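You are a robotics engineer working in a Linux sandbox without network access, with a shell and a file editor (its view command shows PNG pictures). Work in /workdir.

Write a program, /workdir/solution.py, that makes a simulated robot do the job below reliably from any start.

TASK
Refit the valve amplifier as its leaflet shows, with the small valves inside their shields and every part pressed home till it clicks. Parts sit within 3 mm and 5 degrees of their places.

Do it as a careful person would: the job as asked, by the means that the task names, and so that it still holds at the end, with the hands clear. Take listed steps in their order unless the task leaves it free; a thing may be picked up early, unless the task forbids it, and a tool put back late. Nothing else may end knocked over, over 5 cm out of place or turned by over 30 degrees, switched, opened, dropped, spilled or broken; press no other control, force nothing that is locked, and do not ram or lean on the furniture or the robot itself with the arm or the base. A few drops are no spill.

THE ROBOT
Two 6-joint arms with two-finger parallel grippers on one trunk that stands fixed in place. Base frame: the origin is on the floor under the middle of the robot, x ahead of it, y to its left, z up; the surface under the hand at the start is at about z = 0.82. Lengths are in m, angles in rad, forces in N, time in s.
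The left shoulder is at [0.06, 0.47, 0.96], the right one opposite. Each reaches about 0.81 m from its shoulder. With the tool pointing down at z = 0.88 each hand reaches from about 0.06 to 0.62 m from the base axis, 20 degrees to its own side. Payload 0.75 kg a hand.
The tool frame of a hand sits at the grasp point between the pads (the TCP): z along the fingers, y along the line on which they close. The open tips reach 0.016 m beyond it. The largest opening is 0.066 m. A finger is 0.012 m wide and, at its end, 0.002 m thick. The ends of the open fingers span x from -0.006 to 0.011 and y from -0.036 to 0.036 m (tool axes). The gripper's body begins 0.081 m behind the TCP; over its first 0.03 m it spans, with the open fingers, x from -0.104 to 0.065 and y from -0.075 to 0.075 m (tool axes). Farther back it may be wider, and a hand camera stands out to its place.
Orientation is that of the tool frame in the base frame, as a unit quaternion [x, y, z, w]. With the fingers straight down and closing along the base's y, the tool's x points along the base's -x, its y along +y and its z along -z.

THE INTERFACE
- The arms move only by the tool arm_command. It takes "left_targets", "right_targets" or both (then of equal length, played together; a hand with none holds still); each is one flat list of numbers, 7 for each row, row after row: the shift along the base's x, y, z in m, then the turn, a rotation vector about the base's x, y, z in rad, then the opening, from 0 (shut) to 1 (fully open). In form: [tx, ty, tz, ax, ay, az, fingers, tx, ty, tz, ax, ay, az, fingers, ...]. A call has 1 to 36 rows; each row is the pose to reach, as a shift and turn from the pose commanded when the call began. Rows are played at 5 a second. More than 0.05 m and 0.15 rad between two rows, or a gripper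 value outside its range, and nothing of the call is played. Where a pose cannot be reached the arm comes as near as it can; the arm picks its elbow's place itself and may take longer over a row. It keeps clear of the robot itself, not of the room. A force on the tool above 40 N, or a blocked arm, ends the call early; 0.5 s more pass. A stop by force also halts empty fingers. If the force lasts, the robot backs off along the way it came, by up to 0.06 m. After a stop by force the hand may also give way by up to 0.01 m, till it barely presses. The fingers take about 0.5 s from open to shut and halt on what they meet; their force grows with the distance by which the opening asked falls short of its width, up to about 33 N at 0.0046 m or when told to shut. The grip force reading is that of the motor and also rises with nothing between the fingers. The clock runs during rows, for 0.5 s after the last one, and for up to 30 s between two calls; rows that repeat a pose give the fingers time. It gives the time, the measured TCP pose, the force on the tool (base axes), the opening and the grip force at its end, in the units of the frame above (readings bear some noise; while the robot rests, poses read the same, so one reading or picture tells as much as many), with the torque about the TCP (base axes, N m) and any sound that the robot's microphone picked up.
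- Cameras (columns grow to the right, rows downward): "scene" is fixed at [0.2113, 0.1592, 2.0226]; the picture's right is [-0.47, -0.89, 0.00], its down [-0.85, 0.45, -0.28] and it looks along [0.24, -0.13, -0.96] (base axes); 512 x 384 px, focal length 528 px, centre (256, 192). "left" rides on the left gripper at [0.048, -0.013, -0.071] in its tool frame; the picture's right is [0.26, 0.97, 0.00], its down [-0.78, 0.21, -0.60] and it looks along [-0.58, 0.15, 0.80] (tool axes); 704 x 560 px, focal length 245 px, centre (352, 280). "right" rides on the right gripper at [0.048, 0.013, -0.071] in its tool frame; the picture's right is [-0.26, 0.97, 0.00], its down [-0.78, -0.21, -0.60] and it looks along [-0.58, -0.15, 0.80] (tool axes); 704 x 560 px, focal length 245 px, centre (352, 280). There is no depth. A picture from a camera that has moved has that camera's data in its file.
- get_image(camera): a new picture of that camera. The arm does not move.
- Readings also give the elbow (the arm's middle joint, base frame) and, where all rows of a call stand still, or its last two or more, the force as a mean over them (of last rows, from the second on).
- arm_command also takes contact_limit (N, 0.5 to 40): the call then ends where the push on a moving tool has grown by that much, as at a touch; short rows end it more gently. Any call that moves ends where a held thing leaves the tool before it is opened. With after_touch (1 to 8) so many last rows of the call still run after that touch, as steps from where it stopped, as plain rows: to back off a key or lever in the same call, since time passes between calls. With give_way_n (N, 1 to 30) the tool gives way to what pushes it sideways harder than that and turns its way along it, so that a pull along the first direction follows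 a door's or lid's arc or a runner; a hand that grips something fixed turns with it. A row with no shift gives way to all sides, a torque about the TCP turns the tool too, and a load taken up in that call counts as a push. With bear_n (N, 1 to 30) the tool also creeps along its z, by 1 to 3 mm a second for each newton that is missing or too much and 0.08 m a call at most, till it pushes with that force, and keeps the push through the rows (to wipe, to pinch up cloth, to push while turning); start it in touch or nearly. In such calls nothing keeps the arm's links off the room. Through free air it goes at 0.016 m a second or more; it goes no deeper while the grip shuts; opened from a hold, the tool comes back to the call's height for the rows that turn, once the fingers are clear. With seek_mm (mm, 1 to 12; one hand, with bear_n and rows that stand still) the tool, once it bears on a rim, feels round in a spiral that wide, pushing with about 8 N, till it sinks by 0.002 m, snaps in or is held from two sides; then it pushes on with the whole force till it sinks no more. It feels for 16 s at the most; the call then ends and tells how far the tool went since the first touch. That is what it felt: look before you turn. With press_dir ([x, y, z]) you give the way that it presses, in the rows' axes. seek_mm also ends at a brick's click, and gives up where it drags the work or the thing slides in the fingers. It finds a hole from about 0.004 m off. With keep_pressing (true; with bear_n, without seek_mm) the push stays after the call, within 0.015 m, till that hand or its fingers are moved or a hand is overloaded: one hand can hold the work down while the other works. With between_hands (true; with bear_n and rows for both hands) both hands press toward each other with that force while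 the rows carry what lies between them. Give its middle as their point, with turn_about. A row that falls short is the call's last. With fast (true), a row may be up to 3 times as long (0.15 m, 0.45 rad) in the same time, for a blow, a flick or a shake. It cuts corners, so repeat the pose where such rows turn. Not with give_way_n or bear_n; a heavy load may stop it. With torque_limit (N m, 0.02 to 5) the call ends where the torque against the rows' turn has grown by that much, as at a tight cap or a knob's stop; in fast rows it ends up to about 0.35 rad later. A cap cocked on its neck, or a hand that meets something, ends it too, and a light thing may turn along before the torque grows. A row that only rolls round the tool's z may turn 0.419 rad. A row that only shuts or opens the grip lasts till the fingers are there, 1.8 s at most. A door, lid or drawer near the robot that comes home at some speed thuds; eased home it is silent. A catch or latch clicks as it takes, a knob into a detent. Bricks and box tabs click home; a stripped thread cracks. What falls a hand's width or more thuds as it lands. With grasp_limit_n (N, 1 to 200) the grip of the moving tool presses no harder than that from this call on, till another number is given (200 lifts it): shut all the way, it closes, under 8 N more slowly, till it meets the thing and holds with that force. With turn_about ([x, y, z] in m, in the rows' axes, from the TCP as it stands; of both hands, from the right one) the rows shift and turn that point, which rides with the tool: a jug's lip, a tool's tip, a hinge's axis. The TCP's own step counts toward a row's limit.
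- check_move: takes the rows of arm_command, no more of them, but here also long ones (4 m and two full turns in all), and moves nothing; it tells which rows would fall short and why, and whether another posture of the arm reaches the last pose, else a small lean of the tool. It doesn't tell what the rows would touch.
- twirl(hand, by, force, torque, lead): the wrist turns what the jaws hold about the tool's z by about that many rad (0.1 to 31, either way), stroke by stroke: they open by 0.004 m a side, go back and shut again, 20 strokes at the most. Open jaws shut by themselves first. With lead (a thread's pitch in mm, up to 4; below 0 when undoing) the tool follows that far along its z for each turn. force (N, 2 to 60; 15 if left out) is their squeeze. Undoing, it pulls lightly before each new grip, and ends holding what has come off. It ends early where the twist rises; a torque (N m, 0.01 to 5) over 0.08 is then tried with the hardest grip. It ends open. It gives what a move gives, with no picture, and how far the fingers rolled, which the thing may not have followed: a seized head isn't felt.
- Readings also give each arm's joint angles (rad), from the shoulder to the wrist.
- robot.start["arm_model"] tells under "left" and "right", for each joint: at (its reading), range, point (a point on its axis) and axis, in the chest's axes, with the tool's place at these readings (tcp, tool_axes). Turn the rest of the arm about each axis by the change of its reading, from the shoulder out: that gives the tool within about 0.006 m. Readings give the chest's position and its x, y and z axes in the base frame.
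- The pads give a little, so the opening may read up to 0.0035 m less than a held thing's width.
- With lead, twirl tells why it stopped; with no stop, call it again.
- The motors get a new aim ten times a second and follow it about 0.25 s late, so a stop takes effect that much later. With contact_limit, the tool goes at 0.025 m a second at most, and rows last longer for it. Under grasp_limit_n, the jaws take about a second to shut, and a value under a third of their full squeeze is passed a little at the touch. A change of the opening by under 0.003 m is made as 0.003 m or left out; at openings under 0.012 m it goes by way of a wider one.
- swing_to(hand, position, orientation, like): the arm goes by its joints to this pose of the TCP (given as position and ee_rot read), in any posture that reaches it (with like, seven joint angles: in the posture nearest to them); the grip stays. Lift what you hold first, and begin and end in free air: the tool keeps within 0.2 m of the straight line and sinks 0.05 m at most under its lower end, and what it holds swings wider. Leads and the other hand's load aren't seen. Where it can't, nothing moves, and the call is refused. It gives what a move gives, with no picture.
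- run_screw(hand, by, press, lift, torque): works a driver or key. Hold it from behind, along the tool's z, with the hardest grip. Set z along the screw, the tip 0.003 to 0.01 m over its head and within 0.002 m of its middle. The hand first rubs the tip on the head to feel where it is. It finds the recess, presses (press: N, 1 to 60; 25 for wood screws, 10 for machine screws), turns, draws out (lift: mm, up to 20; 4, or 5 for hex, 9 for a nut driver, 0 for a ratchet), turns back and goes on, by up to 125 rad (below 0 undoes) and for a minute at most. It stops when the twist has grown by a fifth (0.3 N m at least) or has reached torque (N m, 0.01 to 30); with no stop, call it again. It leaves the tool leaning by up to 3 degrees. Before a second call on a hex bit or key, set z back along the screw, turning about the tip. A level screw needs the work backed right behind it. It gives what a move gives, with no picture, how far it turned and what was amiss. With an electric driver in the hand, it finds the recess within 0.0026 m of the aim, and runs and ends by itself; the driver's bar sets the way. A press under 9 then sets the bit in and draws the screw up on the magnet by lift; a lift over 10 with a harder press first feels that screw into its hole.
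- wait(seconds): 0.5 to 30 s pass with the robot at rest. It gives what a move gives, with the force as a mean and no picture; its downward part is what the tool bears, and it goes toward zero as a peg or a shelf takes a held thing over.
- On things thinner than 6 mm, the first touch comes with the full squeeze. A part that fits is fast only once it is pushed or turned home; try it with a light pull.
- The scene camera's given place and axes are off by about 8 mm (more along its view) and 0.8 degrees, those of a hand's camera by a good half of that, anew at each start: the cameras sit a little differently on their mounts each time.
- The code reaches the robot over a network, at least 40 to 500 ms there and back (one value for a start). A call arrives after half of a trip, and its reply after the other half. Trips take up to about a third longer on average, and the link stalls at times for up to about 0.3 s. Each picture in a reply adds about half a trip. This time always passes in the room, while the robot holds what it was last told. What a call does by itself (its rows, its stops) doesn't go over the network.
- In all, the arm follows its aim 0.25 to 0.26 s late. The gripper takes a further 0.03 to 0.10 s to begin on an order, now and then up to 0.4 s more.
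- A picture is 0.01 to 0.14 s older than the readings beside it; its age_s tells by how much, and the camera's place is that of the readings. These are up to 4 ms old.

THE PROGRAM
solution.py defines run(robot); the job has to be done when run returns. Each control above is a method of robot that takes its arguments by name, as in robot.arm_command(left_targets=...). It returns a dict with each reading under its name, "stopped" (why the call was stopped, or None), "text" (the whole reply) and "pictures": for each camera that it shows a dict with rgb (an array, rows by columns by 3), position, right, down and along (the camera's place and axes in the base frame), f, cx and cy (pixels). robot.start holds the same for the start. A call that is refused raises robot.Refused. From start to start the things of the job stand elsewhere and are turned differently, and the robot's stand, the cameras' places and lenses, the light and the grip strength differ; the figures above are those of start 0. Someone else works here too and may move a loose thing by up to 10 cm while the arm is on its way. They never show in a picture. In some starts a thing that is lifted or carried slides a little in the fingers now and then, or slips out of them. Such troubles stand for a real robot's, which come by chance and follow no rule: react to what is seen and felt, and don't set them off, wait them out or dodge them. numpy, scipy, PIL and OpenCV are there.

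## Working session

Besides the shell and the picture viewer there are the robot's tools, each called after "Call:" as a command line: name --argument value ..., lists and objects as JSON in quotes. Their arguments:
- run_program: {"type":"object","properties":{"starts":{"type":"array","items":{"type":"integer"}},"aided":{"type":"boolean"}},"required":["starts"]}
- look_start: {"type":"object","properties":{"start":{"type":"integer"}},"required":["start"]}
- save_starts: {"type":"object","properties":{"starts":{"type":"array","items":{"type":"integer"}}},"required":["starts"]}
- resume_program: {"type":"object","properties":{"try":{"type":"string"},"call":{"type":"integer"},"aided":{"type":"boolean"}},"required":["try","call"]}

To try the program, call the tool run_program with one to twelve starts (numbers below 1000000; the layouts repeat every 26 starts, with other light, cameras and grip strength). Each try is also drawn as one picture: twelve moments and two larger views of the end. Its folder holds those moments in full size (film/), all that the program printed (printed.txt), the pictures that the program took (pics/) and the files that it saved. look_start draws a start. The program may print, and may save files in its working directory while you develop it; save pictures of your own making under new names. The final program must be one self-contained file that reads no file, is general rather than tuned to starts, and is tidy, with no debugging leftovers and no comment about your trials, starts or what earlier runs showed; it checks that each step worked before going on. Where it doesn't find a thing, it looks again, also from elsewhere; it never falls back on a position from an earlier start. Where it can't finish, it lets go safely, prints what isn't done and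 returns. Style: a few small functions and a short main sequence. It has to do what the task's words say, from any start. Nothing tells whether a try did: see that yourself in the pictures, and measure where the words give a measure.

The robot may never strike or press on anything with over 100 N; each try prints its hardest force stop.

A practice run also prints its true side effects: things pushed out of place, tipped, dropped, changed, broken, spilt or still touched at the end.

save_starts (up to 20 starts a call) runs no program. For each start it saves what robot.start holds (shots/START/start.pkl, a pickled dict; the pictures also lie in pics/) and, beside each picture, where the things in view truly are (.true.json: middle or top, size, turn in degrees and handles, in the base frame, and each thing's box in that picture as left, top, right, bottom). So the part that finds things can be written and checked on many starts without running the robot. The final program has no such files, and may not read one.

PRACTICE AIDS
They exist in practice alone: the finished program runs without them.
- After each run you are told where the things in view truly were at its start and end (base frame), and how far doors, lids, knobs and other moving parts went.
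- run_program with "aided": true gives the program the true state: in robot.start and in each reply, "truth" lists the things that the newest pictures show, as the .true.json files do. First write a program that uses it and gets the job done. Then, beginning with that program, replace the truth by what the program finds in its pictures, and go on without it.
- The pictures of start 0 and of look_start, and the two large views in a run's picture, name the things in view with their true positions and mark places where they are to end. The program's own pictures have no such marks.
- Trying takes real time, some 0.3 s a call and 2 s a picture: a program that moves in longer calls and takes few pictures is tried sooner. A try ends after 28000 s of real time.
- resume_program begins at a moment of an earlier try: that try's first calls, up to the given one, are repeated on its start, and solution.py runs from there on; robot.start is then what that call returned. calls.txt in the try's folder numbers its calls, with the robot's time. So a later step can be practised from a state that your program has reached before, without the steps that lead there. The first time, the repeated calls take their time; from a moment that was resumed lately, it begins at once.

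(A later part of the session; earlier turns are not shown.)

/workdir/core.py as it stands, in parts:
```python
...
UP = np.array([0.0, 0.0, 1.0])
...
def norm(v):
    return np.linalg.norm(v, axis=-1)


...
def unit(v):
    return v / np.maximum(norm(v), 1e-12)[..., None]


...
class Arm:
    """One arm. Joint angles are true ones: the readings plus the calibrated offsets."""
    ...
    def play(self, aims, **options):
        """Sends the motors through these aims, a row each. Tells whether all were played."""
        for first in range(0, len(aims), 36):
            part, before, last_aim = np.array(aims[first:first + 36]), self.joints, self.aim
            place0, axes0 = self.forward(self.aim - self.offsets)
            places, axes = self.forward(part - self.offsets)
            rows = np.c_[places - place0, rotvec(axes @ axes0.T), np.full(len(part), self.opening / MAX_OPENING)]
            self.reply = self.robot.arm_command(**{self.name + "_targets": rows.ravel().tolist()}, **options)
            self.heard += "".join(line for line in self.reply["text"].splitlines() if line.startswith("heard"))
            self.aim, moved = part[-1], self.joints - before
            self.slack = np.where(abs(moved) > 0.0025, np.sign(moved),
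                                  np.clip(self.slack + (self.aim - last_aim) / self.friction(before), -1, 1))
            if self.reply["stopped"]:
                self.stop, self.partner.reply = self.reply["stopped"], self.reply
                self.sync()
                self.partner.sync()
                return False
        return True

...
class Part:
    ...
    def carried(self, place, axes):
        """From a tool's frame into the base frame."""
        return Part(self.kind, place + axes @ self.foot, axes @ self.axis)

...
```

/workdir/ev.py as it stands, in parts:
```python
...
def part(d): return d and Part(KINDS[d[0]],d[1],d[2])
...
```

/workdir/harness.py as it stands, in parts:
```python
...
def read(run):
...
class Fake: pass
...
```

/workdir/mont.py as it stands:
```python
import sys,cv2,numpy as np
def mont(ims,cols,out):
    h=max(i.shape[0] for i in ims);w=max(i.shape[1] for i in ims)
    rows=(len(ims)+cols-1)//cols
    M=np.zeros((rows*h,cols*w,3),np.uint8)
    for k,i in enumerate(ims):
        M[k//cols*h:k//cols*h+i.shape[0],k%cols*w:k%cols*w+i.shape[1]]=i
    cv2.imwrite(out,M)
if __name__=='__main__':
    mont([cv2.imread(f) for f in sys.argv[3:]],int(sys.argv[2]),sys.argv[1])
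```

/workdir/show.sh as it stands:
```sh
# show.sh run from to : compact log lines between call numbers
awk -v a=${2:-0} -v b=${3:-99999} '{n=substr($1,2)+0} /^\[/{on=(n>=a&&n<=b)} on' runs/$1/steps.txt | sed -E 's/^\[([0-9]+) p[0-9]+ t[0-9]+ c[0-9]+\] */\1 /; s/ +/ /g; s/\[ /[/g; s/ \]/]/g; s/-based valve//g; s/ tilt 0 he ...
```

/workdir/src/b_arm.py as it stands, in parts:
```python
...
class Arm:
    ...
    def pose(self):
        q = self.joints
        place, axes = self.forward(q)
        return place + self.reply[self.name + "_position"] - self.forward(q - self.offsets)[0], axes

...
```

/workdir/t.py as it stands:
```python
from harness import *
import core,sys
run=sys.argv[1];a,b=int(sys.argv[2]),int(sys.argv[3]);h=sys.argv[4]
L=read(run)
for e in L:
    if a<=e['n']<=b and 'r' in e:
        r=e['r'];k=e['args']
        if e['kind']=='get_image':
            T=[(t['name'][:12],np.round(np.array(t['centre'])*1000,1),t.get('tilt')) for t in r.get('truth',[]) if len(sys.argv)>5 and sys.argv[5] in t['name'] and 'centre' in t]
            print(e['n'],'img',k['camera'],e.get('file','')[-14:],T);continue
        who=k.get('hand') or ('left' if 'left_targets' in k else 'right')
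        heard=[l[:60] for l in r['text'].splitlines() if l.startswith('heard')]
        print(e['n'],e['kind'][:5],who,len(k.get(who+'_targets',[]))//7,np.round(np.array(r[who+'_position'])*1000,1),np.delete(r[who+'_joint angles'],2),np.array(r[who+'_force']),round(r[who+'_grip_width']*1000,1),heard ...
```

```bash
cd /workdir && bash show.sh 018_start11 330 1200 210 | head -90
```

```text
331 held [0.7 -0.2 1.3] [-0.5 0.2 -0.] [0.6 0.7 1.1] turn 0.2 s 0.10 tilt 0.4 err [-1.7 -0.1 1.6] tt 1 ch [1.1 0.4 -0.5] 0.09 
340 bear 18 sunk 4.8 [-1.8, 3.2, 13.5] heard: snap settle 3x [0.7 0.3 -0.1] 0.3d
344 STEP 7 shield
350 look shield [-2.9 -205.8 50.3] 0.27 3 way 0.49 err [-0.8 0.2 0.3] tt 0
350 plan 6.7 right hf [10.8 0. 55.3] ang -10.0 to shield [-190. 0.8 32.2]
357 picked w 27.0 hf [10.8 -0. 55.3] ang -10.0 settle 1x [-0.2 0.2 0.2] 0.3d last [-0. 0.7 0.]
362 held [-0.3 0.2 -0.3] turn 0.2 s 0.19 tilt 0.1 err [-1. 0.6 -1.3] tt 1 
367 set down
373 look shield [-191.2 0.4 32.2] 0.29 3 way 0.40 err [-1.2 0.1 0.2] tt 0
373 plan 3.7 left hf [8. 0. 23.] ang -20.0 to shield [-10.2 107.9 74.3]
380 picked w 27.3 hf [9.4 -0. 22.1] ang -20.0 settle 1x [-0.1 0.4 -0.9] 0.4d last [0.5 0.4 0.]
385 held [-1. -0.2 -0.3] [-0.6 0.1 -0.2] [-0.2 -0.7 -1.6] turn 0.3 s 0.10 tilt 0.4 err [-0.5 0.1 -3.2] tt 0 ch [0.8 0.1 -0.] 0.23 
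395 bear 18 sunk 13.9 [2.6, -0.1, 18.0] heard: snap settle 1x [-0.4 0.4 -0.1] 0.3d
399 STEP 8 shield
409 look shield [11.5 -318.7 31.9] tilt 90 head -166 0.17 5 way 0.18 -0.37 err [-0.3 0.2 -0.1] tt 90
409 plan 4.8 right hf [-42.6 0. 24.4] ang 70.0 to shield [-9.6 48.4 74.3]
416 picked w 27.0 hf [-41.2 0. 24.2] ang 70.0 settle 1x [0.5 -0.1 0.3] 0.2d last [-1.2 0.5 0.]
422 held [0.5 0.2 0.2] [-0.3 1. -0.6] [1.4 0.6 -1.3] turn 1.0 s 0.19 tilt 1.2 err [0.3 1.8 -0.3] tt 1 ch [0.6 -1.8 0.7] 0.13 
437 bear 18 sunk 11.6 [-1.1, -1.3, 20.1] settle 5x [0.1 -0.3 0.1] 0.3d
438 bear 30 sunk 12.6 [-0.2, 0.6, 23.2] heard: snap 
443 STEP 9 jewel
449 look jewel [38.8 -397.1 9.5] tilt 90 head 97 0.28 3 way 0.95 err [-0.7 0.6 0.5] tt 90
449 plan 8.5 right hf [17.3 0. 14.6] ang -80.0 to jewel [-59.8 107.5 61.5]
455 picked w 17.5 hf [18.1 -0. 14.5] ang -80.0 settle 0x [0.1 0.7 0.1] 0.4d last [0.1 -0.1 0.]
461 held [0.4 -1.2 -0.3] [-0.6 -0.1 0.] [1.3 -0.7 0.] turn 0.1 s 0.21 tilt 0.3 err [-0.7 0.2 -1.2] tt 0 ch [0.1 1.2 0.2] 0.11 
470 bear 18 sunk 7.5 [-4.9, -7.1, 12.0] heard: snap settle 4x [-0.4 -0.2 -1.3] 0.2d
492 inspect 9:0.06/-0.0 8:0.2/0.02 7:0.2/0.04 4:0.22/0.06 3:0.19/0.07 2:0.4/0.07 1:0.13/0.11
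492 take_stock
526 boards {'left': array([-29.8, 303.4, -9.]), 'right': array([-1.1, -282.5, 24.])}
526 brown knob [-45.1 -403.2 9.] tilt 180 head 0; brown knob [87.7 -402.3 9.] tilt 180 head 0; cream knob [-48.5 -243.3 27.]
526 STEP 10 cream knob
532 look cream knob [-49. -242.7 27.] 0.36 3 way 0.69 err [-1.2 1.8 -0.] tt 0
532 plan 4.4 right hf [9.6 0. 20.4] ang -40.0 to cream knob [-59.2 48. 54.]
541 picked w 30.0 hf [8.7 -0. 20.] ang -40.0 settle 3x [-0.2 -0.2 -0.8] 0.8d last [-0.1 -0.3 0.]
546 held [0.8 -0.2 1.] [-1. 0.4 -0.3] [1. -0.4 -0.4] turn 0.8 s 0.19 tilt 1.0 err [-0.4 0.1 -0.8] tt 1 ch [0.4 -0.3 -0.] 0.22 ch [0.5 0.2 -0.1] 0.11 
558 bear 18 sunk 12.1 [-1.4, -1.9, 16.0] heard: snap settle 6x [1.6 0.6 2.3] 0.2d
562 STEP 11 brown knob
568 look brown knob [-43.5 -403.4 9.] tilt 180 head 0 0.48 3 way 1.15 err [0.9 1. -0.] tt 180
568 plan 10.0 right hf [8.3 0. 5.1] ang -140.0 to brown knob [-190. -169.2 12.] tilt 90 head 135
578 picked w 22.7 hf [7.9 0. 4.9] ang -140.0 settle 4x [-0.4 0.6 -0.2] 0.3d last [-0.6 0.3 0.]
584 held [-0.4 0.7 0.4] turn 1.7 s 0.40 tilt 88.3 err [-0.9 -0. -1.1] tt 90 
589 set down
595 look brown knob [-187.5 -168.2 12.] tilt 90 head 133 0.51 3 way 0.86 err [0. 0.5 0.] tt 89
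595 plan 4.5 right hf [10.9 0. 19.1] ang -50.0 to brown knob [-58.6 -21.5 54.]
602 picked w 23.0 hf [9.6 0. 18.4] ang -50.0 settle 1x [0.4 -0.9 -0.2] 0.5d last [-0.8 -0.7 0.]
608 held [-0.4 -0. -0.7] [-0.4 0.6 -0.3] [0.4 0. -0.2] turn 0.5 s 0.26 tilt 0.5 err [-0.7 0.1 -0.7] tt 1 ch [0.9 -0.9 -0.9] 0.18 
615 bear 18 sunk 11.3 [-5.2, -6.2, 20.7] heard: snap settle 0x [0.1 -0.2 -0.3] 0.2d
619 STEP 12 brown knob
625 look brown knob [90.1 -402.8 9.] tilt 180 head 0 0.43 3 way 0.77 err [-0.5 1.4 -0.] tt 180
625 plan 12.1 right hf [8.3 0. 5.1] ang -140.0 to brown knob [-190. -169.2 12.] tilt 90 head 135
631 picked w 22.7 hf [6.9 0. 6.] ang -140.0 settle 0x [-0.3 0.1 0.7] 0.3d last [-0.6 -0.9 0.]
637 held [-0.3 -1. -1.7] turn 1.4 s 0.43 tilt 88.6 err [-0.4 -0.9 -0.9] tt 90 
643 set down
651 look brown knob [-188.7 -170.1 12.] tilt 90 head 134 0.45 3 way 0.55 err [-0.2 0.6 0.] tt 87
651 plan 4.6 right hf [10.9 0. 19.1] ang -50.0 to brown knob [-58. -91.3 54.]
654 !! left stopped in row 4 (left hand): the force on the tool passed its limit at 48 N (the readings
654 TROUBLE fit_part the left arm was stopped in row 4 (left hand): the force on the tool passed its limit at 48 N (the readings are from after the stop); the commanded pose is now the measured one
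671 inspect 11:0.45/0.02 10:0.3/-0.04 9:0.26/0.04 8:0.19/0.03 7:0.2/0.06 4:0.2/0.07 3:0.2/0.08 2:0.4/0.07 1:0.13/0.1
671 take_stock
705 boards {'left': array([-29.8, 303.9, -9.]), 'right': array([-1.2, -282.7, 24.])}
705 brown knob [-188.3 -171.1 12.] tilt 90 head 135
705 STEP 12 brown knob
711 look brown knob [-188.5 -170.2 12.] tilt 90 head 133 0.47 3 way 0.51 err [-0. 0.5 0.] tt 87
711 plan 4.6 right hf [10.9 0. 19.1] ang -50.0 to brown knob [-58. -91.3 54.]
717 picked w 23.0 hf [9.9 0. 19.4] ang -50.0 settle 0x [0.6 0.2 0.9] 0.3d last [-0.6 -0.7 0.]
723 held [1. 1.4 -0.2] [-0.2 1.1 -1.] [2.8 0.2 -1.4] turn 0.5 s 0.21 tilt 1.0 err [0.7 0.9 -1.6] tt 3 ch [0.4 -0.4 -0.2] 0.24 ch [-0.4 -1.4 0.3] 0.15 
730 bear 18 sunk 13.4 [-2.5, -1.4, 14.4] settle 0x [0.1 -0.4 0.5] 0.3d
733 bear 30 sunk 18.8 [-6.1, -3.2, 33.9] 
737 stands_in_seat False
744 held [1.1 1.3 0.] [-0.4 1. -0.9] [-0.1 -0.3 3.8] turn 17.0 s 0.08 tilt 16.9 err [3.2 -0.5 -7.] tt 66 ch [1.1 -1.5 0.2] 0.15 
750 held [-0.5 -0.8 0.4] [-0. 0.2 -0.2] [-1.7 0.2 0.4] turn 0.1 s 0.13 tilt 0.3 err [2.7 -1.4 -5.6] tt 83 ch [-0.5 -1.4 0.8] 0.21 
761 bear 18 sunk 13.2 [-7.9, -2.2, 22.4] settle 4x [0.2 -0.4 1.3] 0.4d
766 !! right stopped in row 2 (right hand): the force on the tool passed its limit at 40 N (the reading
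766 bear 30 sunk 13.2 [-1.6, -2.6, -0.7] 
770 stands_in_seat False
777 held [-0.6 -0.8 0.3] [-0.2 0.5 -0.4] [-0.6 0.3 -2.5] turn 1.0 s 0.07 tilt 0.8 err [5.7 -3.1 -10.9] tt 143 ch [-0.3 -1.6 0.7] 0.24 
784 bear 18 sunk 15.5 [-4.9, -2.5, 15.3] settle 0x [0.2 0.6 0.] 0.4d
787 bear 30 sunk 15.5 [-6.3, -6.3, 33.5] 
791 stands_in_seat False
798 held [-0.7 -1. 0.5] [0. 0.1 -0.1] [-0.1 -0.1 -1.8] turn 0.8 s 0.08 tilt 0.8 err [9.7 -6.2 -15.6] tt 154 ch [-0.4 -1.6 0.7] 0.22 
805 bear 18 sunk 17.3 [-7.0, -5.1, 22.4] settle 0x [0.1 -0.2 0.5] 0.4d
808 bear 30 sunk 17.2 [-11.2, -14.8, 33.6] 
812 stands_in_seat False
819 held [-0.7 -1.3 0.3] [-0. 0.3 -0.2] [-12.5 4.4 16.5] turn 17.9 s 0.03 tilt 18.0 err [0.7 0.4 0.7] tt 155 ch [-0.4 -1.6 0.8] 0.23 
819 TROUBLE fit_part the brown knob cannot be put there as it is held
821 TROUBLE empty_hands the brown knob cannot be put there as it is held
822 TROUBLE empty_hands the brown knob cannot be put there as it is held
823 TROUBLE empty_hands the brown knob cannot be put there as it is held
824 TROUBLE empty_hands the brown knob cannot be put there as it is held
825 TROUBLE empty_hands the brown knob cannot be put there as it is held
```

```bash
cd /workdir && python t.py 018_start11 470 474 right jewel | cut -c1-220; grep -i -n "trouble" runs/018_start11/printed.txt | cut -c1-200 | head -4; python t.py 018_start11 643 656 left | cut -c1-200;  python t.py 018_start11 720 737 right "brown" | cut -c1-220; python mont.py v/m.png 2 runs/018_start11/ov_723_held.jpg runs/018_start11/ov_744_held.jpg runs/018_start11/ov_608_held.jpg runs/018_start11/ov_750_held.jpg
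```

```text
470 arm_c right 3 [521.3  90.7 887.4] [ 1.02  1.02  1.05 -2.06  0.61  2.23] [-4.9 -7.1 12. ] 17.5 ['heard: snap'] 
471 arm_c right 4 [521.   90.9 887.4] [ 1.02  1.03  1.05 -2.05  0.61  2.23] [-4.  -4.   1.3] 17.5 [] 
472 arm_c right 2 [521.1  90.6 886.9] [ 1.02  1.03  1.05 -2.05  0.61  2.22] [-0.7 -1.9 -0.2] 27.5 [] 
473 arm_c right 36 [524.2  48.3 966. ] [ 1.01  0.79  1.17 -1.68  0.65  1.77] [-4.3 -5.1  0.6] 27.5 [] stopped in row 31 (right hand): the arm was blocked (hand on the other
474 swing right 0 [524.   49.  966.7] [ 1.01  0.79  1.17 -1.68  0.65  1.77] [-0.2  0.1 -0.2] 27.5 [] 
1:Trouble: it found no way there; nothing moved
2:Trouble: the left arm was stopped in row 4 (left hand): the force on the tool passed its limit at 48 N (the readings are from after the stop); the commanded pose is now the measured one
3:Trouble: the brown knob cannot be put there as it is held
4:Trouble: the brown knob cannot be put there as it is held
643 arm_c left 32 [ 390.2 -150.   932.9] [ 1.02  1.15  0.2   0.24  1.2  -0.05] [ 0.  -0.5  0.4] 65.9 [] 
644 arm_c left 36 [ 390.6 -150.1  931.7] [ 1.02  1.15  0.21  0.24  1.19 -0.05] [ 0.5  0.  -0.2] 65.9 [] 
645 arm_c left 14 [192.3  33.2 860.3] [ 1.3   0.26  2.04 -0.18  0.34  0.87] [-0.1 -0.5  3.2] 65.9 [] 
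646 arm_c right 15 [ 420.5 -182.5  900.7] [0.64 0.52 1.37 0.09 1.38 0.25] [-5.3 -4.2 -0.5] 32.7 [] 
647 img right /705_right.png []
648 arm_c right 15 [ 418.3 -154.7  909.8] [ 0.92  0.41  1.59 -0.56  1.08  2.04] [ 5.3  5.3 -0.9] 32.7 [] 
649 img right /707_right.png []
650 arm_c right 34 [ 438.1 -160.9  899.5] [ 0.41  0.44  1.7   0.91  0.99 -2.23] [1.3 0.7 2.7] 32.7 [] 
651 img right /709_right.png []
652 arm_c left 36 [203.7  24.2 847.4] [ 1.28  0.33  1.97 -0.15  0.37  0.81] [0.1 0.8 5.3] 65.9 [] stopped in row 4 (left hand): the force on the tool passed its limit a
653 swing left 0 [203.6  24.3 847.5] [ 1.28  0.33  1.97 -0.15  0.37  0.81] [0.5 0.4 0.5] 65.9 [] 
654 swing right 0 [ 437.6 -161.1  899.5] [ 0.41  0.44  1.7   0.91  1.   -2.23] [1.2 1.3 0.1] 32.7 [] 
655 arm_c left 25 [ 302.6  503.1 1100.2] [-0.18 -0.44  1.87  0.05  1.6  -0.21] [ 1.4 -1.4 -2.7] 65.9 [] 
656 arm_c left 2 [ 302.6  503.1 1100.2] [-0.18 -0.44  1.87  0.05  1.6  -0.21] [-0.1 -0.6 -3. ] 65.9 [] 
720 arm_c right 2 [516.  -98.7 908.1] [ 0.95  0.87  0.94 -0.89  1.38  1.68] [-7.  -9.5 -0.8] 23.0 [] 
721 img right /781_right.png [('brown knob', array([521., -97., 898.]), 3), ('brown knob', array([522., -27., 874.]), 0)]
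722 arm_c left 19 [ 549.5   35.7 1056.1] [ 0.64  0.67  0.76  0.32  1.04 -0.25] [-9.2  7.1 -2.6] 65.9 [] 
723 img left s/783_left.png [('brown knob', array([522., -97., 898.]), 3), ('brown knob', array([522., -27., 874.]), 0)]
724 arm_c right 4 [514.7 -98.9 900.4] [ 0.95  0.88  0.95 -0.89  1.36  1.7 ] [ 0.  -2.2  1.3] 23.0 [] 
725 arm_c right 3 [514.8 -98.8 898.1] [ 0.95  0.88  0.95 -0.89  1.36  1.7 ] [-0.2  0.9  2.7] 23.0 [] 
726 arm_c right 1 [513.7 -98.8 894.8] [ 0.95  0.88  0.96 -0.88  1.36  1.7 ] [2.  2.3 1.4] 23.0 [] 
727 arm_c right 2 [513.8 -98.9 894.7] [ 0.95  0.88  0.96 -0.88  1.36  1.71] [-1.  -0.4  7.5] 23.0 [] 
728 arm_c right 2 [513.8 -98.9 894.7] [ 0.95  0.88  0.96 -0.89  1.36  1.71] [ 0.8  4.2 13.5] 23.0 [] 
729 arm_c right 2 [513.9 -98.9 894.6] [ 0.95  0.89  0.96 -0.89  1.36  1.71] [-5.  -4.2 18. ] 23.0 [] 
730 arm_c right 2 [510.1 -95.3 883.8] [ 0.95  0.9   0.95 -0.88  1.36  1.71] [-2.5 -1.4 14.4] 23.0 [] 
731 arm_c right 4 [507.7 -93.4 878.4] [ 0.96  0.91  0.96 -0.88  1.35  1.73] [-1.6  4.1 23.3] 22.7 [] 
732 arm_c right 3 [507.8 -93.4 878.4] [ 0.96  0.91  0.96 -0.88  1.35  1.74] [-6.7 -3.  29.9] 22.4 [] 
733 arm_c right 2 [507.8 -93.5 878.4] [ 0.96  0.91  0.96 -0.88  1.35  1.74] [-6.1 -3.2 33.9] 22.4 [] 
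734 arm_c right 5 [507.2 -93.4 878.4] [ 0.96  0.91  0.97 -0.89  1.35  1.74] [ 5.8  9.  -0.2] 22.7 [] 
735 img right /795_right.png [('brown knob', array([513., -92., 877.]), 66), ('brown knob', array([522., -27., 874.]), 0)]
736 arm_c left 8 [ 553.1   19.8 1035.2] [ 0.57  0.88  0.47  0.62  1.24 -0.79] [-9.8  6.8 -2.4] 65.9 [] 
737 img left s/797_left.png [('brown knob', array([513., -91., 877.]), 66), ('brown knob', array([522., -27., 874.]), 0)]
```

View /workdir/v/m.png

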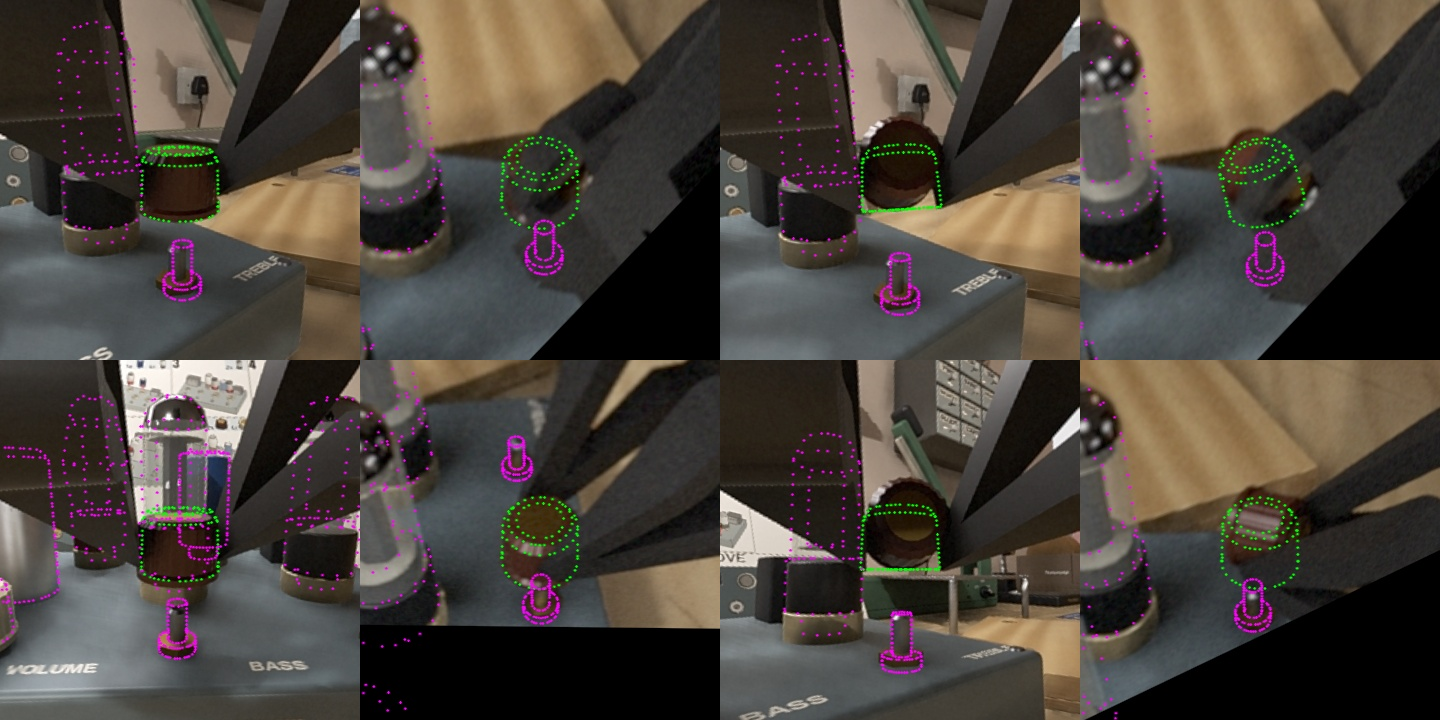

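```bash
cd /workdir && cat aims.py; python t.py 018_start11 632 645 left | cut -c1-150; cat > t2.py <<'E'
from harness import *
import core,sys
run=sys.argv[1];L=read(run)
seen=set()
for e in L:
    if 'r' in e and e['kind']!='get_image':
        for l in e['r']['text'].splitlines():
            k=l.split(':')[0]
            import re
            k=re.sub(r'[-\d.]+','#',k)[:50]
            if k not in seen: seen.add(k);print(e['n'],l[:260])
print([e['r'].keys() for e in L if e['kind']=='arm_command'][-1])
E
python t2.py 018_start11 | tail -12; python t2.py 018_start1 | tail -12
```

```text
from ev import *
def track(run):
    L=read(run);cal=[e for e in L if e['kind']=='cal'][-1]['cal'];cmd={};out=[]
    for e in L:
        if e['kind']=='swing_to': cmd[e['args']['hand']]=(np.array(e['args']['position']),Rotation.from_quat(e['args']['orientation']).as_matrix())
        if e['kind']=='arm_command':
            h='left' if 'left_targets' in e['args'] else 'right';rows=np.reshape(e['args'][h+'_targets'],(-1,7))
            p,A=cmd[h];cmd[h]=(p+rows[-1,:3],rot(rows[-1,3:6])@A)
            r=Fake();r.start=e['r'];a=Arm(r,h);a.offsets,a.mount=cal[h]
            aim=a.inverse(*cmd[h])+a.offsets
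            out.append(dict(n=e['n'],h=h,rows=rows,aim=aim,q=a.joints,sag=a.sag(a.joints),arm=a,t=e['r']['clock'],r=e['r']))
    return out
if __name__=='__main__':
  T=track('017_start16')
  np.set_printoptions(precision=1)
  for i,e in enumerate(T):
    if (309<=e['n']<=315 or 567<=e['n']<=573 or 150<=e['n']<=156 or 322<=e['n']<=328):
        print(e['n'],len(e['rows']),f"{e['t']-T[i-1]['t']:.1f}",'daim',(e['aim']-T[i-1]['aim'])*1000,'dq',np.round((e['q']-T[i-1]['q'])*1000),'lag',np.round((e['aim']-e['q']-e['sag'])*1000))
632 arm_c right 36 [ 377.2 -197.   883.7] [ 0.36  0.57  1.61  0.8   1.48 -2.3 ] [-6.  -2.8  0.7] 22.7 [] 
633 arm_c right 3 [ 396.1 -181.8  858.6] [ 0.38  0.68  1.5   0.81  1.46 -2.29] [-5.4 -3.   0.8] 22.7 [] 
634 arm_c right 2 [ 396.8 -180.8  858.3] [ 0.38  0.68  1.5   0.81  1.46 -2.29] [-6.6 -2.7  1.3] 22.7 [] 
635 img right /692_right.png []
636 arm_c left 25 [ 391.8 -148.3  933.1] [ 1.02  1.13  0.25  0.24  1.18 -0.06] [-2.3  3.5  0.6] 65.9 [] 
637 img left s/694_left.png []
638 arm_c right 3 [ 397.7 -178.6  852.3] [ 0.39  0.69  1.5   0.8   1.44 -2.28] [-4.1 -3.1  1.3] 22.7 [] 
639 arm_c right 5 [ 397.9 -178.9  847.4] [ 0.39  0.7   1.5   0.8   1.44 -2.29] [-4.6 -3.1  1.8] 22.7 [] 
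640 arm_c right 2 [ 397.5 -179.   847.6] [ 0.39  0.7   1.5   0.8   1.44 -2.29] [-2.7 -1.5  0.8] 32.7 [] 
641 arm_c right 36 [ 395.9 -334.1 1029.6] [ 0.14  0.11  1.62  0.46  1.62 -1.29] [5.4 0.8 0.5] 32.7 [] 
642 arm_c right 15 [ 294.6 -508.  1100.2] [-0.19 -0.44  1.87  0.03  1.64 -0.19] [ 3.7 -0.9  2.8] 32.7 [] 
643 arm_c left 32 [ 390.2 -150.   932.9] [ 1.02  1.15  0.2   0.24  1.2  -0.05] [ 0.  -0.5  0.4] 65.9 [] 
644 arm_c left 36 [ 390.6 -150.1  931.7] [ 1.02  1.15  0.21  0.24  1.19 -0.05] [ 0.5  0.  -0.2] 65.9 [] 
645 arm_c left 14 [192.3  33.2 860.3] [ 1.3   0.26  2.04 -0.18  0.34  0.87] [-0.1 -0.5  3.2] 65.9 [] 
1 chest position: [-0.0002, 0.0001, 0.96]
1 chest axes: [[1.0, 0.0, 0.0], [0.0, 1.0, 0.0], [0.0, 0.0, 1.0]]
2 left joints allow a turn about the tool's z of: [2.793, -3.142]
4 right joints allow a turn about the tool's z of: [3.142, -2.793]
40 left_mean force: [3.78, -0.34, 2.34]
40 right_mean force: [4.1, 0.16, 2.54]
110 heard: snap
473 stops so far: 1
473 stopped in row 31 (right hand): the arm was blocked (hand on the other arm); the commanded pose is now the measured one
643 left hand out of reach, approached as far as the arm can: row 1 (row 1: the arm is stretched; short by 0.013 m and 0.035 rad)
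652 stopped in row 4 (left hand): the force on the tool passed its limit at 48 N (the readings are from after the stop); the commanded pose is now the measured one
dict_keys(['stopped', 'text', 'clock', 'left_position', 'left_ee_rot', 'left_force', 'left_mean force', 'left_wrist_torque', 'left_grip_width', 'left_gripper_force', 'left_joint angles', 'left_elbow', 'right_position', 'right_ee_rot', 'right_force', 'right_mean force', 'right_wrist_torque', 'right_grip_width', 'right_gripper_force', 'right_joint angles', 'right_elbow', "left joints allow a turn about the tool's z of", 'chest position', 'chest axes', 'stops so far', 'truth'])
1 right_elbow: [0.1419, -0.3671, 1.2357]
1 chest position: [0.0001, 0.0, 0.96]
1 chest axes: [[1.0, 0.0, 0.0], [0.0, 1.0, 0.0], [0.0, 0.0, 1.0]]
2 left joints allow a turn about the tool's z of: [2.793, -3.142]
4 right joints allow a turn about the tool's z of: [3.142, -2.793]
40 left_mean force: [3.56, 0.07, 2.4]
40 right_mean force: [3.87, -0.01, 2.53]
124 heard: snap
438 left hand out of reach, approached as far as the arm can: row 4 (row 4: the arm would meet the robot's body; short by 0.023 m and 0.017 rad)
572 stops so far: 1, the hardest at 40 N
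572 stopped in row 15 (left hand): the force on the tool passed its limit at 40 N (the readings are from after the stop); the commanded pose is now the measured one
dict_keys(['stopped', 'text', 'clock', 'left_position', 'left_ee_rot', 'left_force', 'left_wrist_torque', 'left_grip_width', 'left_gripper_force', 'left_joint angles', 'left_elbow', 'left hand out of reach, approached as far as the arm can', 'right_position', 'right_ee_rot', 'right_force', 'right_wrist_torque', 'right_grip_width', 'right_gripper_force', 'right_joint angles', 'right_elbow', "left joints allow a turn about the tool's z of", 'chest position', 'chest axes', 'stops so far', 'truth'])
```

```bash
cd /workdir && grep -l seek runs/*/calls.txt | head; cat > tentry.py <<'E'
"""for each entry: sink (mm) after each press, from the hover on"""
from ev import *
import sys
for run in sys.argv[1:]:
    L=read(run);cal=[e for e in L if e['kind']=='cal'][-1]['cal']
    for i,e in enumerate(L):
        if e['kind']=='hover' and e['at']:
            h=part(e['held']);t=part(e['target']);out=[]
            for f in L[i+1:]:
                if f['kind']!='arm_command' or e['arm']+'_targets' not in f['args']: break
                if f['args'][e['arm']+'_targets'][6]>0: break
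                r=Fake();r.start=f['r'];a=Arm(r,e['arm']);a.offsets,a.mount=cal[e['arm']]
                d=(h.carried(*a.pose).foot-t.foot)*1000
                out.append((d,f['r'][e['arm']+'_force'][2],'snap' in f['r']['text']))
            out=[o for o in out if o[0][2]<min(h.kind.travel*1000,11)+2.5]
            if len(out)>1: print(run[4:],e['n'],h.kind.name[:5],np.round(out[0][0][:2],1),' '.join(f"{d[2]:.0f}/{f:.0f}{'*'*s}" for d,f,s in out[:12]))
E
python tentry.py 017_start16 018_start6 018_start14 018_start24 018_start5 018_start11 018_start1 | sort -k3,3 -s | cut -c6-120
```

```text
Traceback (most recent call last):
  File "/workdir/tentry.py", line 7, in <module>
    if e['kind']=='hover' and e['at']:
                              ~^^^^^^
KeyError: 'at'
```

```bash
cd /workdir && python tentry.py 018_start6 018_start14 018_start24 018_start5 018_start11 018_start1 | sort -k3,3 -s | cut -c6-120; grep -n "seek" *.py | head -5
```

```text
6 202 black [-2.1 -0.3] 11/-1 7/2 6/2 5/6 4/12 2/15 1/19 -3/22* -3/1
6 235 black [-0.5 -0.1] 11/-7 7/4 5/7 4/10 3/16 -1/17* -1/1
14 189 black [0.5 1.1] 11/2 8/0 7/-4 5/6 3/8 2/11 1/16 0/16 -4/22* -3/0
14 254 black [-1.5 -1. ] 11/-1 11/-1 8/2 7/3 6/7 5/10 3/14 3/18 -1/22 -1/26 -1/32 -1/1
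24 254 black [0.5 0.4] 10/-0 9/-1 11/-1 8/-0 7/4 6/6 4/11 3/14 3/18 -1/22* -1/2
24 313 black [-1.2 -0.1] 9/1 7/2 6/6 3/9 3/15 2/19 -2/21* -2/-0
5 202 black [-1.7 -0.9] 10/-1 10/0 8/3 7/4 6/12 3/12 3/18 -1/24* -1/-2
5 242 black [-0.4 -0.3] 9/1 10/2 8/-3 6/4 5/7 4/11 3/15 2/19 -2/21* -1/-1
11 195 black [-1.8  1.6] 9/-1 11/0 7/3 6/4 6/6 5/8 3/12 -1/21* -1/2
11 232 black [-0.7 -1. ] 9/1 9/-0 11/2 9/-2 7/4 6/8 5/12 4/14 -1/19* -0/-1
1 217 black [0.7 0.6] 9/-1 7/3 5/6 3/10 2/17 -2/20* -2/-4
1 271 black [-1.   0.4] 10/0 10/2 10/2 7/2 6/6 4/11 3/16 2/20 -2/22* -2/-2
6 162 blue  [-0.2 -2.3] 11/-1 11/-0 9/1 7/1 7/4 7/8 7/12 6/16 6/20 6/21 6/26 5/28
14 158 blue  [ 0.3 -0.1] 11/1 10/-0 7/4 6/7 6/10 3/15 2/20 -2/22* -2/1
24 171 blue  [-1.5 -0.5] 11/-0 9/1 7/4 6/7 6/13 6/16 6/18 6/22 6/26 1/28 1/-2
24 193 blue  [-0.6 -0.6] 8/2 7/5 7/8 7/12 6/15 6/18 6/23 6/25 2/27 2/-0
24 214 blue  [ 1.5 -0.9] 11/4 11/1 10/0 10/2 11/1 7/2 6/7 4/10 3/15 2/19 -2/23* -2/0
5 166 blue  [0.9 0.1] 11/1 11/1 10/-0 9/0 9/-0 8/2 6/3 5/8 3/10 2/15 1/19 -3/22*
11 157 blue  [-1.  -0.5] 10/0 11/1 11/0 7/-0 6/5 6/7 4/9 3/14 -1/17* -2/0
1 187 blue  [-0.3 -0.1] 9/2 7/3 6/7 5/11 2/14 -2/18* -2/-1
6 625 brown [ 0.9 -0.6] 12/1 9/2 1/3 -1/10* -1/-0
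6 651 brown [0.8 0.9] 13/-1 11/-0 7/1 1/3 -2/12 -2/16 -3/20* -3/2
14 563 brown [ 0.7 -1. ] 13/-2 10/-0 7/-0 1/2 0/13 -1/18* -1/-4
14 591 brown [ 0.6 -0.5] 11/2 11/4 10/6 2/8 1/18* 1/-2
24 645 brown [ 0.  -0.6] 13/-1 13/2 9/5 1/1 -1/15* -1/3
24 695 brown [-1.  -1.6] 12/2 12/1 12/0 12/-1 9/0 7/2 2/5 1/12 1/16 1/20 -0/23* -0/1
11 608 brown [ 0.1 -0.3] 13/2 9/2 2/3 1/13 1/18 -0/21* -0/-0
11 723 brown [ 0.2 -0.3] 12/3 9/1 9/8 9/14 9/18 -2/14 -8/23 -8/30 -8/34 -8/-0
11 750 brown [ 1.2 -1.6] 13/1 13/0 12/0 10/1 9/4 9/6 9/12 -2/11 -2/22 -2/26 -2/30 -2/1
11 777 brown [ 1.7 -0.5] 12/2 8/2 5/6 5/11 5/16 -5/15 -5/26 -4/28 -4/34 -4/1
11 798 brown [-0.8  0.6] 11/2 7/2 -3/2 -6/11 -6/17 -6/22 -6/26 -6/30 -6/34 -6/-2
6 590 cream [ 1.5 -0.5] 12/2 12/1 12/1 13/0 11/0 11/2 10/3 10/7 3/6 0/15 -0/19* -0/-1
14 531 cream [-0.6  0.8] 8/1 13/1 9/-4 5/2 -1/5 -3/13 -3/18 -4/20* -3/1
24 615 cream [-1.5 -0.9] 13/0 12/1 9/3 8/6 -1/7 -1/17 -2/19* -2/3
11 546 cream [-1.2  0.5] 10/-0 11/1 9/2 8/5 0/7 -1/16* -1/-2
6 512 red p [-4.5  0.5] 4/2 5/1 4/-3 1/3 -0/9 -0/12 -1/16 -1/19 -1/25 -1/30 -1/33 0/-3
14 463 red p [-0.4 -0.3] 4/2 1/0 0/9 -0/14 -1/18* -1/-1
24 586 red p [ 0.8 -0.2] 7/3 3/1 -1/5 -1/12 -1/17 -2/20* -2/-0
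5 463 red p [-0.  -0.4] 7/1 4/2 -1/4 -1/11 -1/15 -2/19 -2/24 -2/28 -2/30 -2/0
11 461 red p [-1.4  0.1] 8/2 8/2 7/3 1/2 -0/9 -1/12* -1/1
6 95 red-b [-0.4  0.4] 10/-0 10/-1 8/-1 7/2 7/6 5/10 4/17 3/18 -0/24* -0/-0
14 95 red-b [0.4 1.3] 11/2 11/3 11/2 8/-2 8/6 6/7 5/11 4/14 -0/17* 1/0
24 98 red-b [-1.6 -0.8] 10/-1 10/-2 11/1 8/-2 10/-2 8/0 7/2 6/6 5/11 4/16 3/19 -1/22*
5 94 red-b [-1.3 -0. ] 10/3 9/0 10/-1 11/-1 9/1 8/2 6/7 4/12 3/15 2/19 -1/24* -1/-0
11 96 red-b [-0.3  0.1] 11/0 11/0 7/2 7/5 5/10 4/15 3/19 -1/22* -0/-3
1 115 red-b [-1.1 -0.8] 11/-1 9/-0 7/2 6/6 5/13 4/16 3/19 -1/22* -0/0
6 269 small [-1.1  0.5] 5/2 6/-1 7/-0 6/1 5/5 4/8 2/10 -1/15* -1/-2
6 307 small [-0.1 -0.4] 8/2 8/3 7/4 6/6 4/10 0/16* 0/0
14 306 small [0.  1.6] 8/-0 5/2 4/8 2/11 -2/14* -1/1
14 337 small [-0.3  2. ] 8/1 8/0 8/1 6/-2 5/4 4/7 2/10 -2/13* -1/-1
24 343 small [-0.5  0.4] 8/0 7/2 6/4 5/6 3/12 -1/15* -0/3
24 399 small [-0.6 -0.5] 7/1 8/1 7/4 6/6 4/11 0/14* 1/-1
5 276 small [2.  1.5] 8/3 7/0 7/0 7/-2 6/4 5/3 4/8 3/12 -1/16* -1/3
5 310 small [0.1 0.1] 7/0 8/-1 8/1 6/4 5/10 2/9 0/18* 1/3
11 266 small [-1.3  0.5] 7/-1 6/5 6/3 5/4 4/9 -0/12* -0/3
11 331 small [0.9 0.7] 7/5 7/7 5/10 1/14* 1/-1
1 302 small [-0.5  0.4] 7/-1 7/3 5/5 3/11 -1/17* -0/5
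1 333 small [ 0.1 -0.3] 8/3 6/4 6/7 4/12 0/15* 0/-1
6 377 valve [-0.3 -0.1] 13/1 11/0 11/4 2/4 1/12 1/17 -1/22* -1/0
6 430 valve [-0.8 -1.2] 11/1 6/2 2/5 1/12 -0/15* 0/1
14 381 valve [-0.7 -1. ] 13/0 11/0 8/2 -1/5 -2/12 -2/16 -3/20* -3/2
14 425 valve [ 0.1 -0.5] 10/0 5/2 0/5 -0/12 -1/15 -2/20* -2/-2
24 455 valve [-0.4 -0.4] 12/2 9/2 -0/3 -1/13 -1/17 -2/19* -2/2
24 530 valve [ 0.1 -0.4] 11/6 2/5 1/14 0/15* 0/1
5 352 valve [ 0.3 -1. ] 8/1 -0/6 -1/11 -1/15 -3/16* -2/-1
5 400 valve [ 0.4 -1.6] 13/2 11/2 8/2 -1/2 -2/13 -2/15 -3/19* -3/2
11 385 valve [-1.3  0.3] 11/2 8/2 1/3 -2/13 -3/18* -3/-1
11 422 valve [ 0.4 -0. ] 13/2 10/4 1/5 0/12 0/15 -1/20 -2/23* -2/0
```

```bash
cd /workdir && bash show.sh 018_start24 160 228 230; echo; bash show.sh 018_start6 150 190 230; bash show.sh 018_start6 500 590 230 | grep -v look | cut -c1-200; bash show.sh 018_start14 250 280 200
```

```text
165 picked w 29.4 hf [49.3 0. 34.9] ang -60.0 settle 1x [0.5 0.2 0.4] 0.2d last [-0.1 -0.2 0.]
171 held [-0.3 -0. -0.4] [-0.7 0.1 -0.3] [2.9 0.5 -0.9] turn 1.8 s 0.40 tilt 1.6 err [0. 1.2 -2.5] tt 0 ch [0.9 -0.2 -0.2] 0.13 
179 bear 18 sunk 3.1 [-2.6, -5.0, 17.6] settle 1x [-0.2 -0.7 -0.2] 0.5d
182 bear 30 sunk 7.6 [1.7, -1.5, 27.7] 
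186 stands_in_seat False
193 held [-0.8 0.5 -0.1] [-0.8 0.5 -0.9] [-1.7 -1.4 5.2] turn 4.1 s 0.30 tilt 4.0 err [-0.5 3.4 -2.3] tt 5 ch [0.9 -0.5 -0.1] 0.20 
200 bear 18 sunk 2.6 [-1.3, 0.0, 17.5] settle 0x [-0.5 -0.3 0.2] 0.4d
203 bear 30 sunk 6.5 [1.6, 0.8, 27.0] 
207 stands_in_seat False
214 held [-0.3 -0.1 -0.5] [-0.5 -0.2 0.] [-2.3 -1.4 4.1] turn 3.5 s 0.36 tilt 3.5 err [0.8 0.8 -2.1] tt 6 ch [0.8 0.4 -0.1] 0.14 
227 bear 18 sunk 7.4 [-0.6, -0.2, 19.0] settle 6x [0.9 0. 0.7] 0.4d
228 bear 30 sunk 10.9 [-3.7, -3.3, 23.2] heard: snap 

157 picked w 29.4 hf [50. 0. 34.4] ang -60.0 settle 3x [-0.3 0.1 -0.8] 0.4d last [0. -0.1 0.]
162 held [-0.9 0.1 -0.3] [-0.7 0.1 -0.4] [-0.8 2.5 0.1] turn 2.7 s 0.31 tilt 2.5 err [-2.1 2.3 -1.] tt 0 ch [1. -0.2 -0.2] 0.16 
175 bear 18 sunk 3.2 [-0.5, 0.1, 19.9] settle 6x [-1.8 -0.4 -3.1] 0.6d
178 bear 30 sunk 4.0 [3.1, 3.1, 27.9] 
182 STEP 3 black
188 look black [16.4 203.1 52.] 0.27 3 way inf err [-0.2 0.3 0.] tt 0
188 plan 4.2 left hf [51.5 0. 49.1] ang -50.0 to black [-9.5 -20.9 87.]
506 picked w 17.7 hf [15.1 0. 19.2] ang -60.0 settle 5x [0.3 -0.3 -0.1] 0.5d last [1. 2.8 0.]
512 held [-0.7 -0.4 -2.] [-0.1 1.1 -0.8] [0.4 0.2 -1.7] turn 0.0 s 0.15 tilt 0.3 err [-1.2 1.1 -2.1] tt 1 ch [-4.9 9.4 2.4] 0.09 
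524 bear 18 sunk 6.6 [-1.0, 0.9, 19.4] settle 5x [0.4 0.4 0.5] 0.6d
527 bear 30 sunk 7.0 [-7.7, -11.5, 33.1] 
531 stands_in_seat True
542 bear 33 sunk 8.6 [-6.2, 3.1, 15.5] heard: snap settle 2x [-0.9 -0.4 -0.4] 0.5d
545 press_on_top True
545 STEP 10 cream knob
551 plan 8.1 right hf [12.8 0. 8.2] ang -110.0 to cream knob [-190. -159. 15.5] tilt 90 head 45
559 picked w 29.4 hf [13.6 -0. 8.] ang -110.0 settle 2x [-0.5 0.8 -0.5] 0.6d last [-1. -0. 0.]
564 held [0.5 0.4 -1.8] turn 1.8 s 0.14 tilt 91.8 err [-1.2 1.8 -1.5] tt 90 
569 set down
579 plan 4.2 right hf [12.8 0. 15.8] ang -70.0 to cream knob [-65.1 56.2 54.]
585 picked w 29.7 hf [12.3 -0. 15.9] ang -70.0 settle 0x [-0.6 0.3 0.4] 0.3d last [-0.7 0.1 0.]
590 held [-0. 0.4 0.1] [-0.7 0.5 -0.3] [0.1 1.1 -0.5] turn 0.5 s 0.22 tilt 0.4 err [-0.9 3.3 -0.2] tt 1 ch [-4.2 8.9 2.3] 0.22 
254 held [-0.2 1.2 -0.4] [1. 0.7 -0.5] [5.2 1.5 -0.8] turn 5.4 s 0.16 tilt 5.2 err [-2.6 1.8 -1.2] tt 1 ch [-0.6 -1.7 0.1] 0.17 
262 bear 18 sunk 6.4 [2.6, 0.7, 17.5] settle 1x [0.3 0.1 -0.8] 0.4d
265 bear 30 sunk 9.8 [-2.8, -0.8, 32.2] 
269 stands_in_seat True
```

```bash
cd /workdir && bash show.sh 018_start6 425 512 200; cat > tentry.py <<'E'
"""for each entry: where the foot was believed to be once it sat"""
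from ev import *
import sys,re
F=[];Pr=[]
for run in sys.argv[1:]:
    L=read(run);cal=[e for e in L if e['kind']=='cal'][-1]['cal']
    S={int(m[1]):np.array(m[2].split(),float) for m in re.finditer(r'\[(\d+) p.*held .*\[([^\]]*)\] turn',open(f'runs/{run}/steps.txt').read())}
    for i,e in enumerate(L):
        if e['kind']=='hover' and e['at']:
            h=part(e['held']);t=part(e['target']);out=[]
            for f in L[i+1:]:
                if f['kind']!='arm_command' or e['arm']+'_targets' not in f['args']: break
                if f['args'][e['arm']+'_targets'][6]>0: break
                r=Fake();r.start=f['r'];a=Arm(r,e['arm']);a.offsets,a.mount=cal[e['arm']]
                d=(h.carried(*a.pose).foot-t.foot)*1000
                out.append((d,f['r'][e['arm']+'_force'][2],'snap' in f['r']['text'],a.pose[1]))
            if any(o[2] for o in out):
                A=out[-1][3];y=unit(A[:,1]*[1,1,0]);x=np.cross(y,UP)*np.sign(np.cross(y,UP)@A[:,2]);M=np.array([x,y,UP])
                d=M@out[-1][0];p=d-M@S[e['n']];F.append(d);Pr.append(p)
                if len(sys.argv)<3 or norm(d[:2])>2.2: print(run[4:],e['n'],h.kind.name[:5],d.round(1),p.round(1))
F,Pr=np.array(F),np.array(Pr);print(len(F),F.mean(0),F.std(0),Pr.mean(0),Pr.std(0))
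for w in (0,.25,.5,.75,1): print(w,np.sqrt(((w*F+(1-w)*Pr)**2).mean(0)))
E
python tentry.py 018_start6 018_start14 018_start24 018_start5 018_start11 018_start1
```

```text
430 held [0.1 -0.2 -0.] [0. -0.7 0.4] [-0.4 -1. -0.5] turn 0.5 s 0.16 tilt 0.7 err [-0.1 -0.5 -0.2] tt 0 ch [-4. 7.1 1.1] 0.15 
439 bear 18 sunk 11.1 [-3.8, -6.1, 15.3] heard: snap settle 0x [-0.3 0.5 0.7] 0.4d
444 STEP 9 jewel
450 look jewel [-35.5 -391.4 9.5] tilt 90 head -5 0.27 3 way 1.24 err [-0.5 1.2 0.5] tt 90
450 plan_push 1.7 ('right', array([11.88, -25.36, 0.]))
461 look jewel [-36.7 -392.7 9.5] tilt 90 head -6 0.28 3 way 1.02 err [-1.7 -0.1 0.5] tt 90
461 plan_push 1.6 ('right', array([11.32, -25.61, 0.]))
473 look jewel [-36.7 -392.6 9.5] tilt 90 head -4 0.27 3 way 1.26 err [-1.7 0. 0.5] tt 90
473 plan_push 1.2 ('right', array([-23.18, 15.7 , 0.]))
484 look jewel [-46.2 -381.8 9.5] tilt 90 head -20 0.24 3 way 0.85 err [-2.3 0.6 0.5] tt 90
484 plan_push 1.5 ('right', array([7.98, -47.33, 0.]))
495 look jewel [-69.1 -437.4 9.5] tilt 90 head -37 0.22 3 way 1.11 err [-2.5 -0.2 -0.5] tt 90
495 plan 5.1 right hf [15.5 0. 19.5] ang -60.0 to jewel [-63.2 114.3 61.5]
506 picked w 17.7 hf [15.1 0. 19.2] ang -60.0 settle 5x [0.3 -0.3 -0.1] 0.5d last [1. 2.8 0.]
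512 held [-0.7 -0.4 -2.] [-0.1 1.1 -0.8] [0.4 0.2 -1.7] turn 0.0 s 0.15 tilt 0.3 err [-1.2 1.1 -2.1] tt 1 ch [-4.9 9.4 2.4] 0.09 
start6 162 blue  [ 4.1  1.  -1.1] [ 2.  -0.6 -1.2]
start24 214 blue  [ 2.6 -0.4 -1.8] [ 5.1  0.5 -5.9]
start5 166 blue  [ 3.1 -0.8 -1.9] [-0.2 -1.3 -1.6]
start5 276 small [ 0.4  3.7 -1. ] [ 1.6  3.1 -0.5]
59 [ 0.5  -0.02 -1.07] [1.03 0.8  1.06] [-0.31 -0.26 -0.51] [1.76 0.91 1.3 ]
0 [1.79 0.95 1.39]
0.25 [1.46 0.86 1.29]
0.5 [1.2  0.79 1.28]
0.75 [1.09 0.78 1.35]
1 [1.15 0.8  1.51]
```

```bash
cd /workdir && bash show.sh 018_start6 330 430 200; cat > t2.py <<'E'
from harness import *
import sys
run=sys.argv[1];L=read(run);old={}
for e in L:
    if e['kind']=='get_image':
        for t in e['r'].get('truth') or []:
            if sys.argv[2] in t['name']:
                v=(t.get('centre') or t.get('top'),t.get('turn'))
                if old.get(t['name'])!=v: print(e['n'],t['name'],v);old[t['name']]=v
E
python t2.py 018_start6 chassis; grep -h " held " runs/018_*/steps.txt runs/017_*/steps.txt| sed -E 's/.*turn ([0-9.]+) s ([0-9.-]+) tilt ([0-9.]+).*truetilt ([0-9]+).*/\3 \4/' | awk '$1<20 && NF==2{print int($1+.5), $2}' | sort | uniq -c | awk '{printf "%s×(est %s,true %s) ", $1,$2,$3}'
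```

```text
336 picked w 27.3 hf [18.5 0. 9.3] ang -90.0 settle 2x [0.3 -0.1 1.] 0.2d last [-0.5 -2.1 0.]
341 held [-1. 1.2 -3.6] turn 2.0 s 0.27 tilt 88.2 err [-1.7 1.1 0.] tt 91 
347 set down
361 look shield [-191. 12.7 13.9] tilt 90 head 90 0.39 7 way 0.01 -0.08 0.38 err [-1.1 2.3 -0.1] tt 90
361 plan 4.9 left hf [-42.6 0. 24.4] ang 70.0 to shield [-7.8 108.1 74.3]
372 picked w 27.3 hf [-42.2 -0. 24.8] ang 70.0 settle 5x [0.5 -0.1 0.7] 0.8d last [0.4 0.9 0.]
377 held [-1.4 -0.3 -0.5] [-1.1 -0.2 -0.4] [0.4 0.7 -0.1] turn 1.7 s 0.15 tilt 2.1 err [-3.8 0.3 -0.1] tt 1 ch [1.9 0.5 0.1] 0.09 
393 bear 18 sunk 11.8 [-9.8, 6.6, 22.1] heard: snap settle 6x [1.4 0. 0.6] 0.7d
398 STEP 8 shield
412 look shield [43.3 -197.4 31.9] tilt 90 head 179 0.32 7 way -0.01 0.03 0.30 err [-0.2 3.1 -0.1] tt 90
412 plan 5.3 right hf [-39.1 0. 32.] ang 60.0 to shield [-8.6 48.6 74.3]
418 picked w 27.3 hf [-39. 0. 32.2] ang 60.0 settle 0x [-0.1 -1. 0.3] 0.3d last [-2.2 -0.3 0.]
424 held [-0.3 0.5 -0.] [0.2 -0.8 0.4] [2. 0.5 -0.9] turn 0.6 s 0.17 tilt 0.7 err [-0.5 0.6 0.7] tt 1 ch [-4.1 6.5 0.9] 0.12 
430 held [0.1 -0.2 -0.] [0. -0.7 0.4] [-0.4 -1. -0.5] turn 0.5 s 0.16 tilt 0.7 err [-0.1 -0.5 -0.2] tt 0 ch [-4. 7.1 1.1] 0.15 
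7 amplifier chassis ([0.58, -0.005, 0.864], None)
400 amplifier chassis ([0.575, 0.002, 0.864], None)
5×(est 0,true 0) 13×(est 0,true 1) 1×(est 0,true 3) 1×(est 0,true 83) 12×(est 1,true 0) 13×(est 1,true 1) 1×(est 1,true 143) 1×(est 1,true 154) 1×(est 1,true 2) 2×(est 1,true 3) 1×(est 17,true 66) 1×(est 18,true 155) 9×(est 2,true 0) 4×(est 2,true 1) 1×(est 2,true 2) 1×(est 3,true 0) 2×(est 3,true 1) 1×(est 3,true 3) 1×(est 4,true 2) 1×(est 4,true 5) 1×(est 4,true 6) 1×(est 5,true 1) 1×(est 6,true 1) 
```

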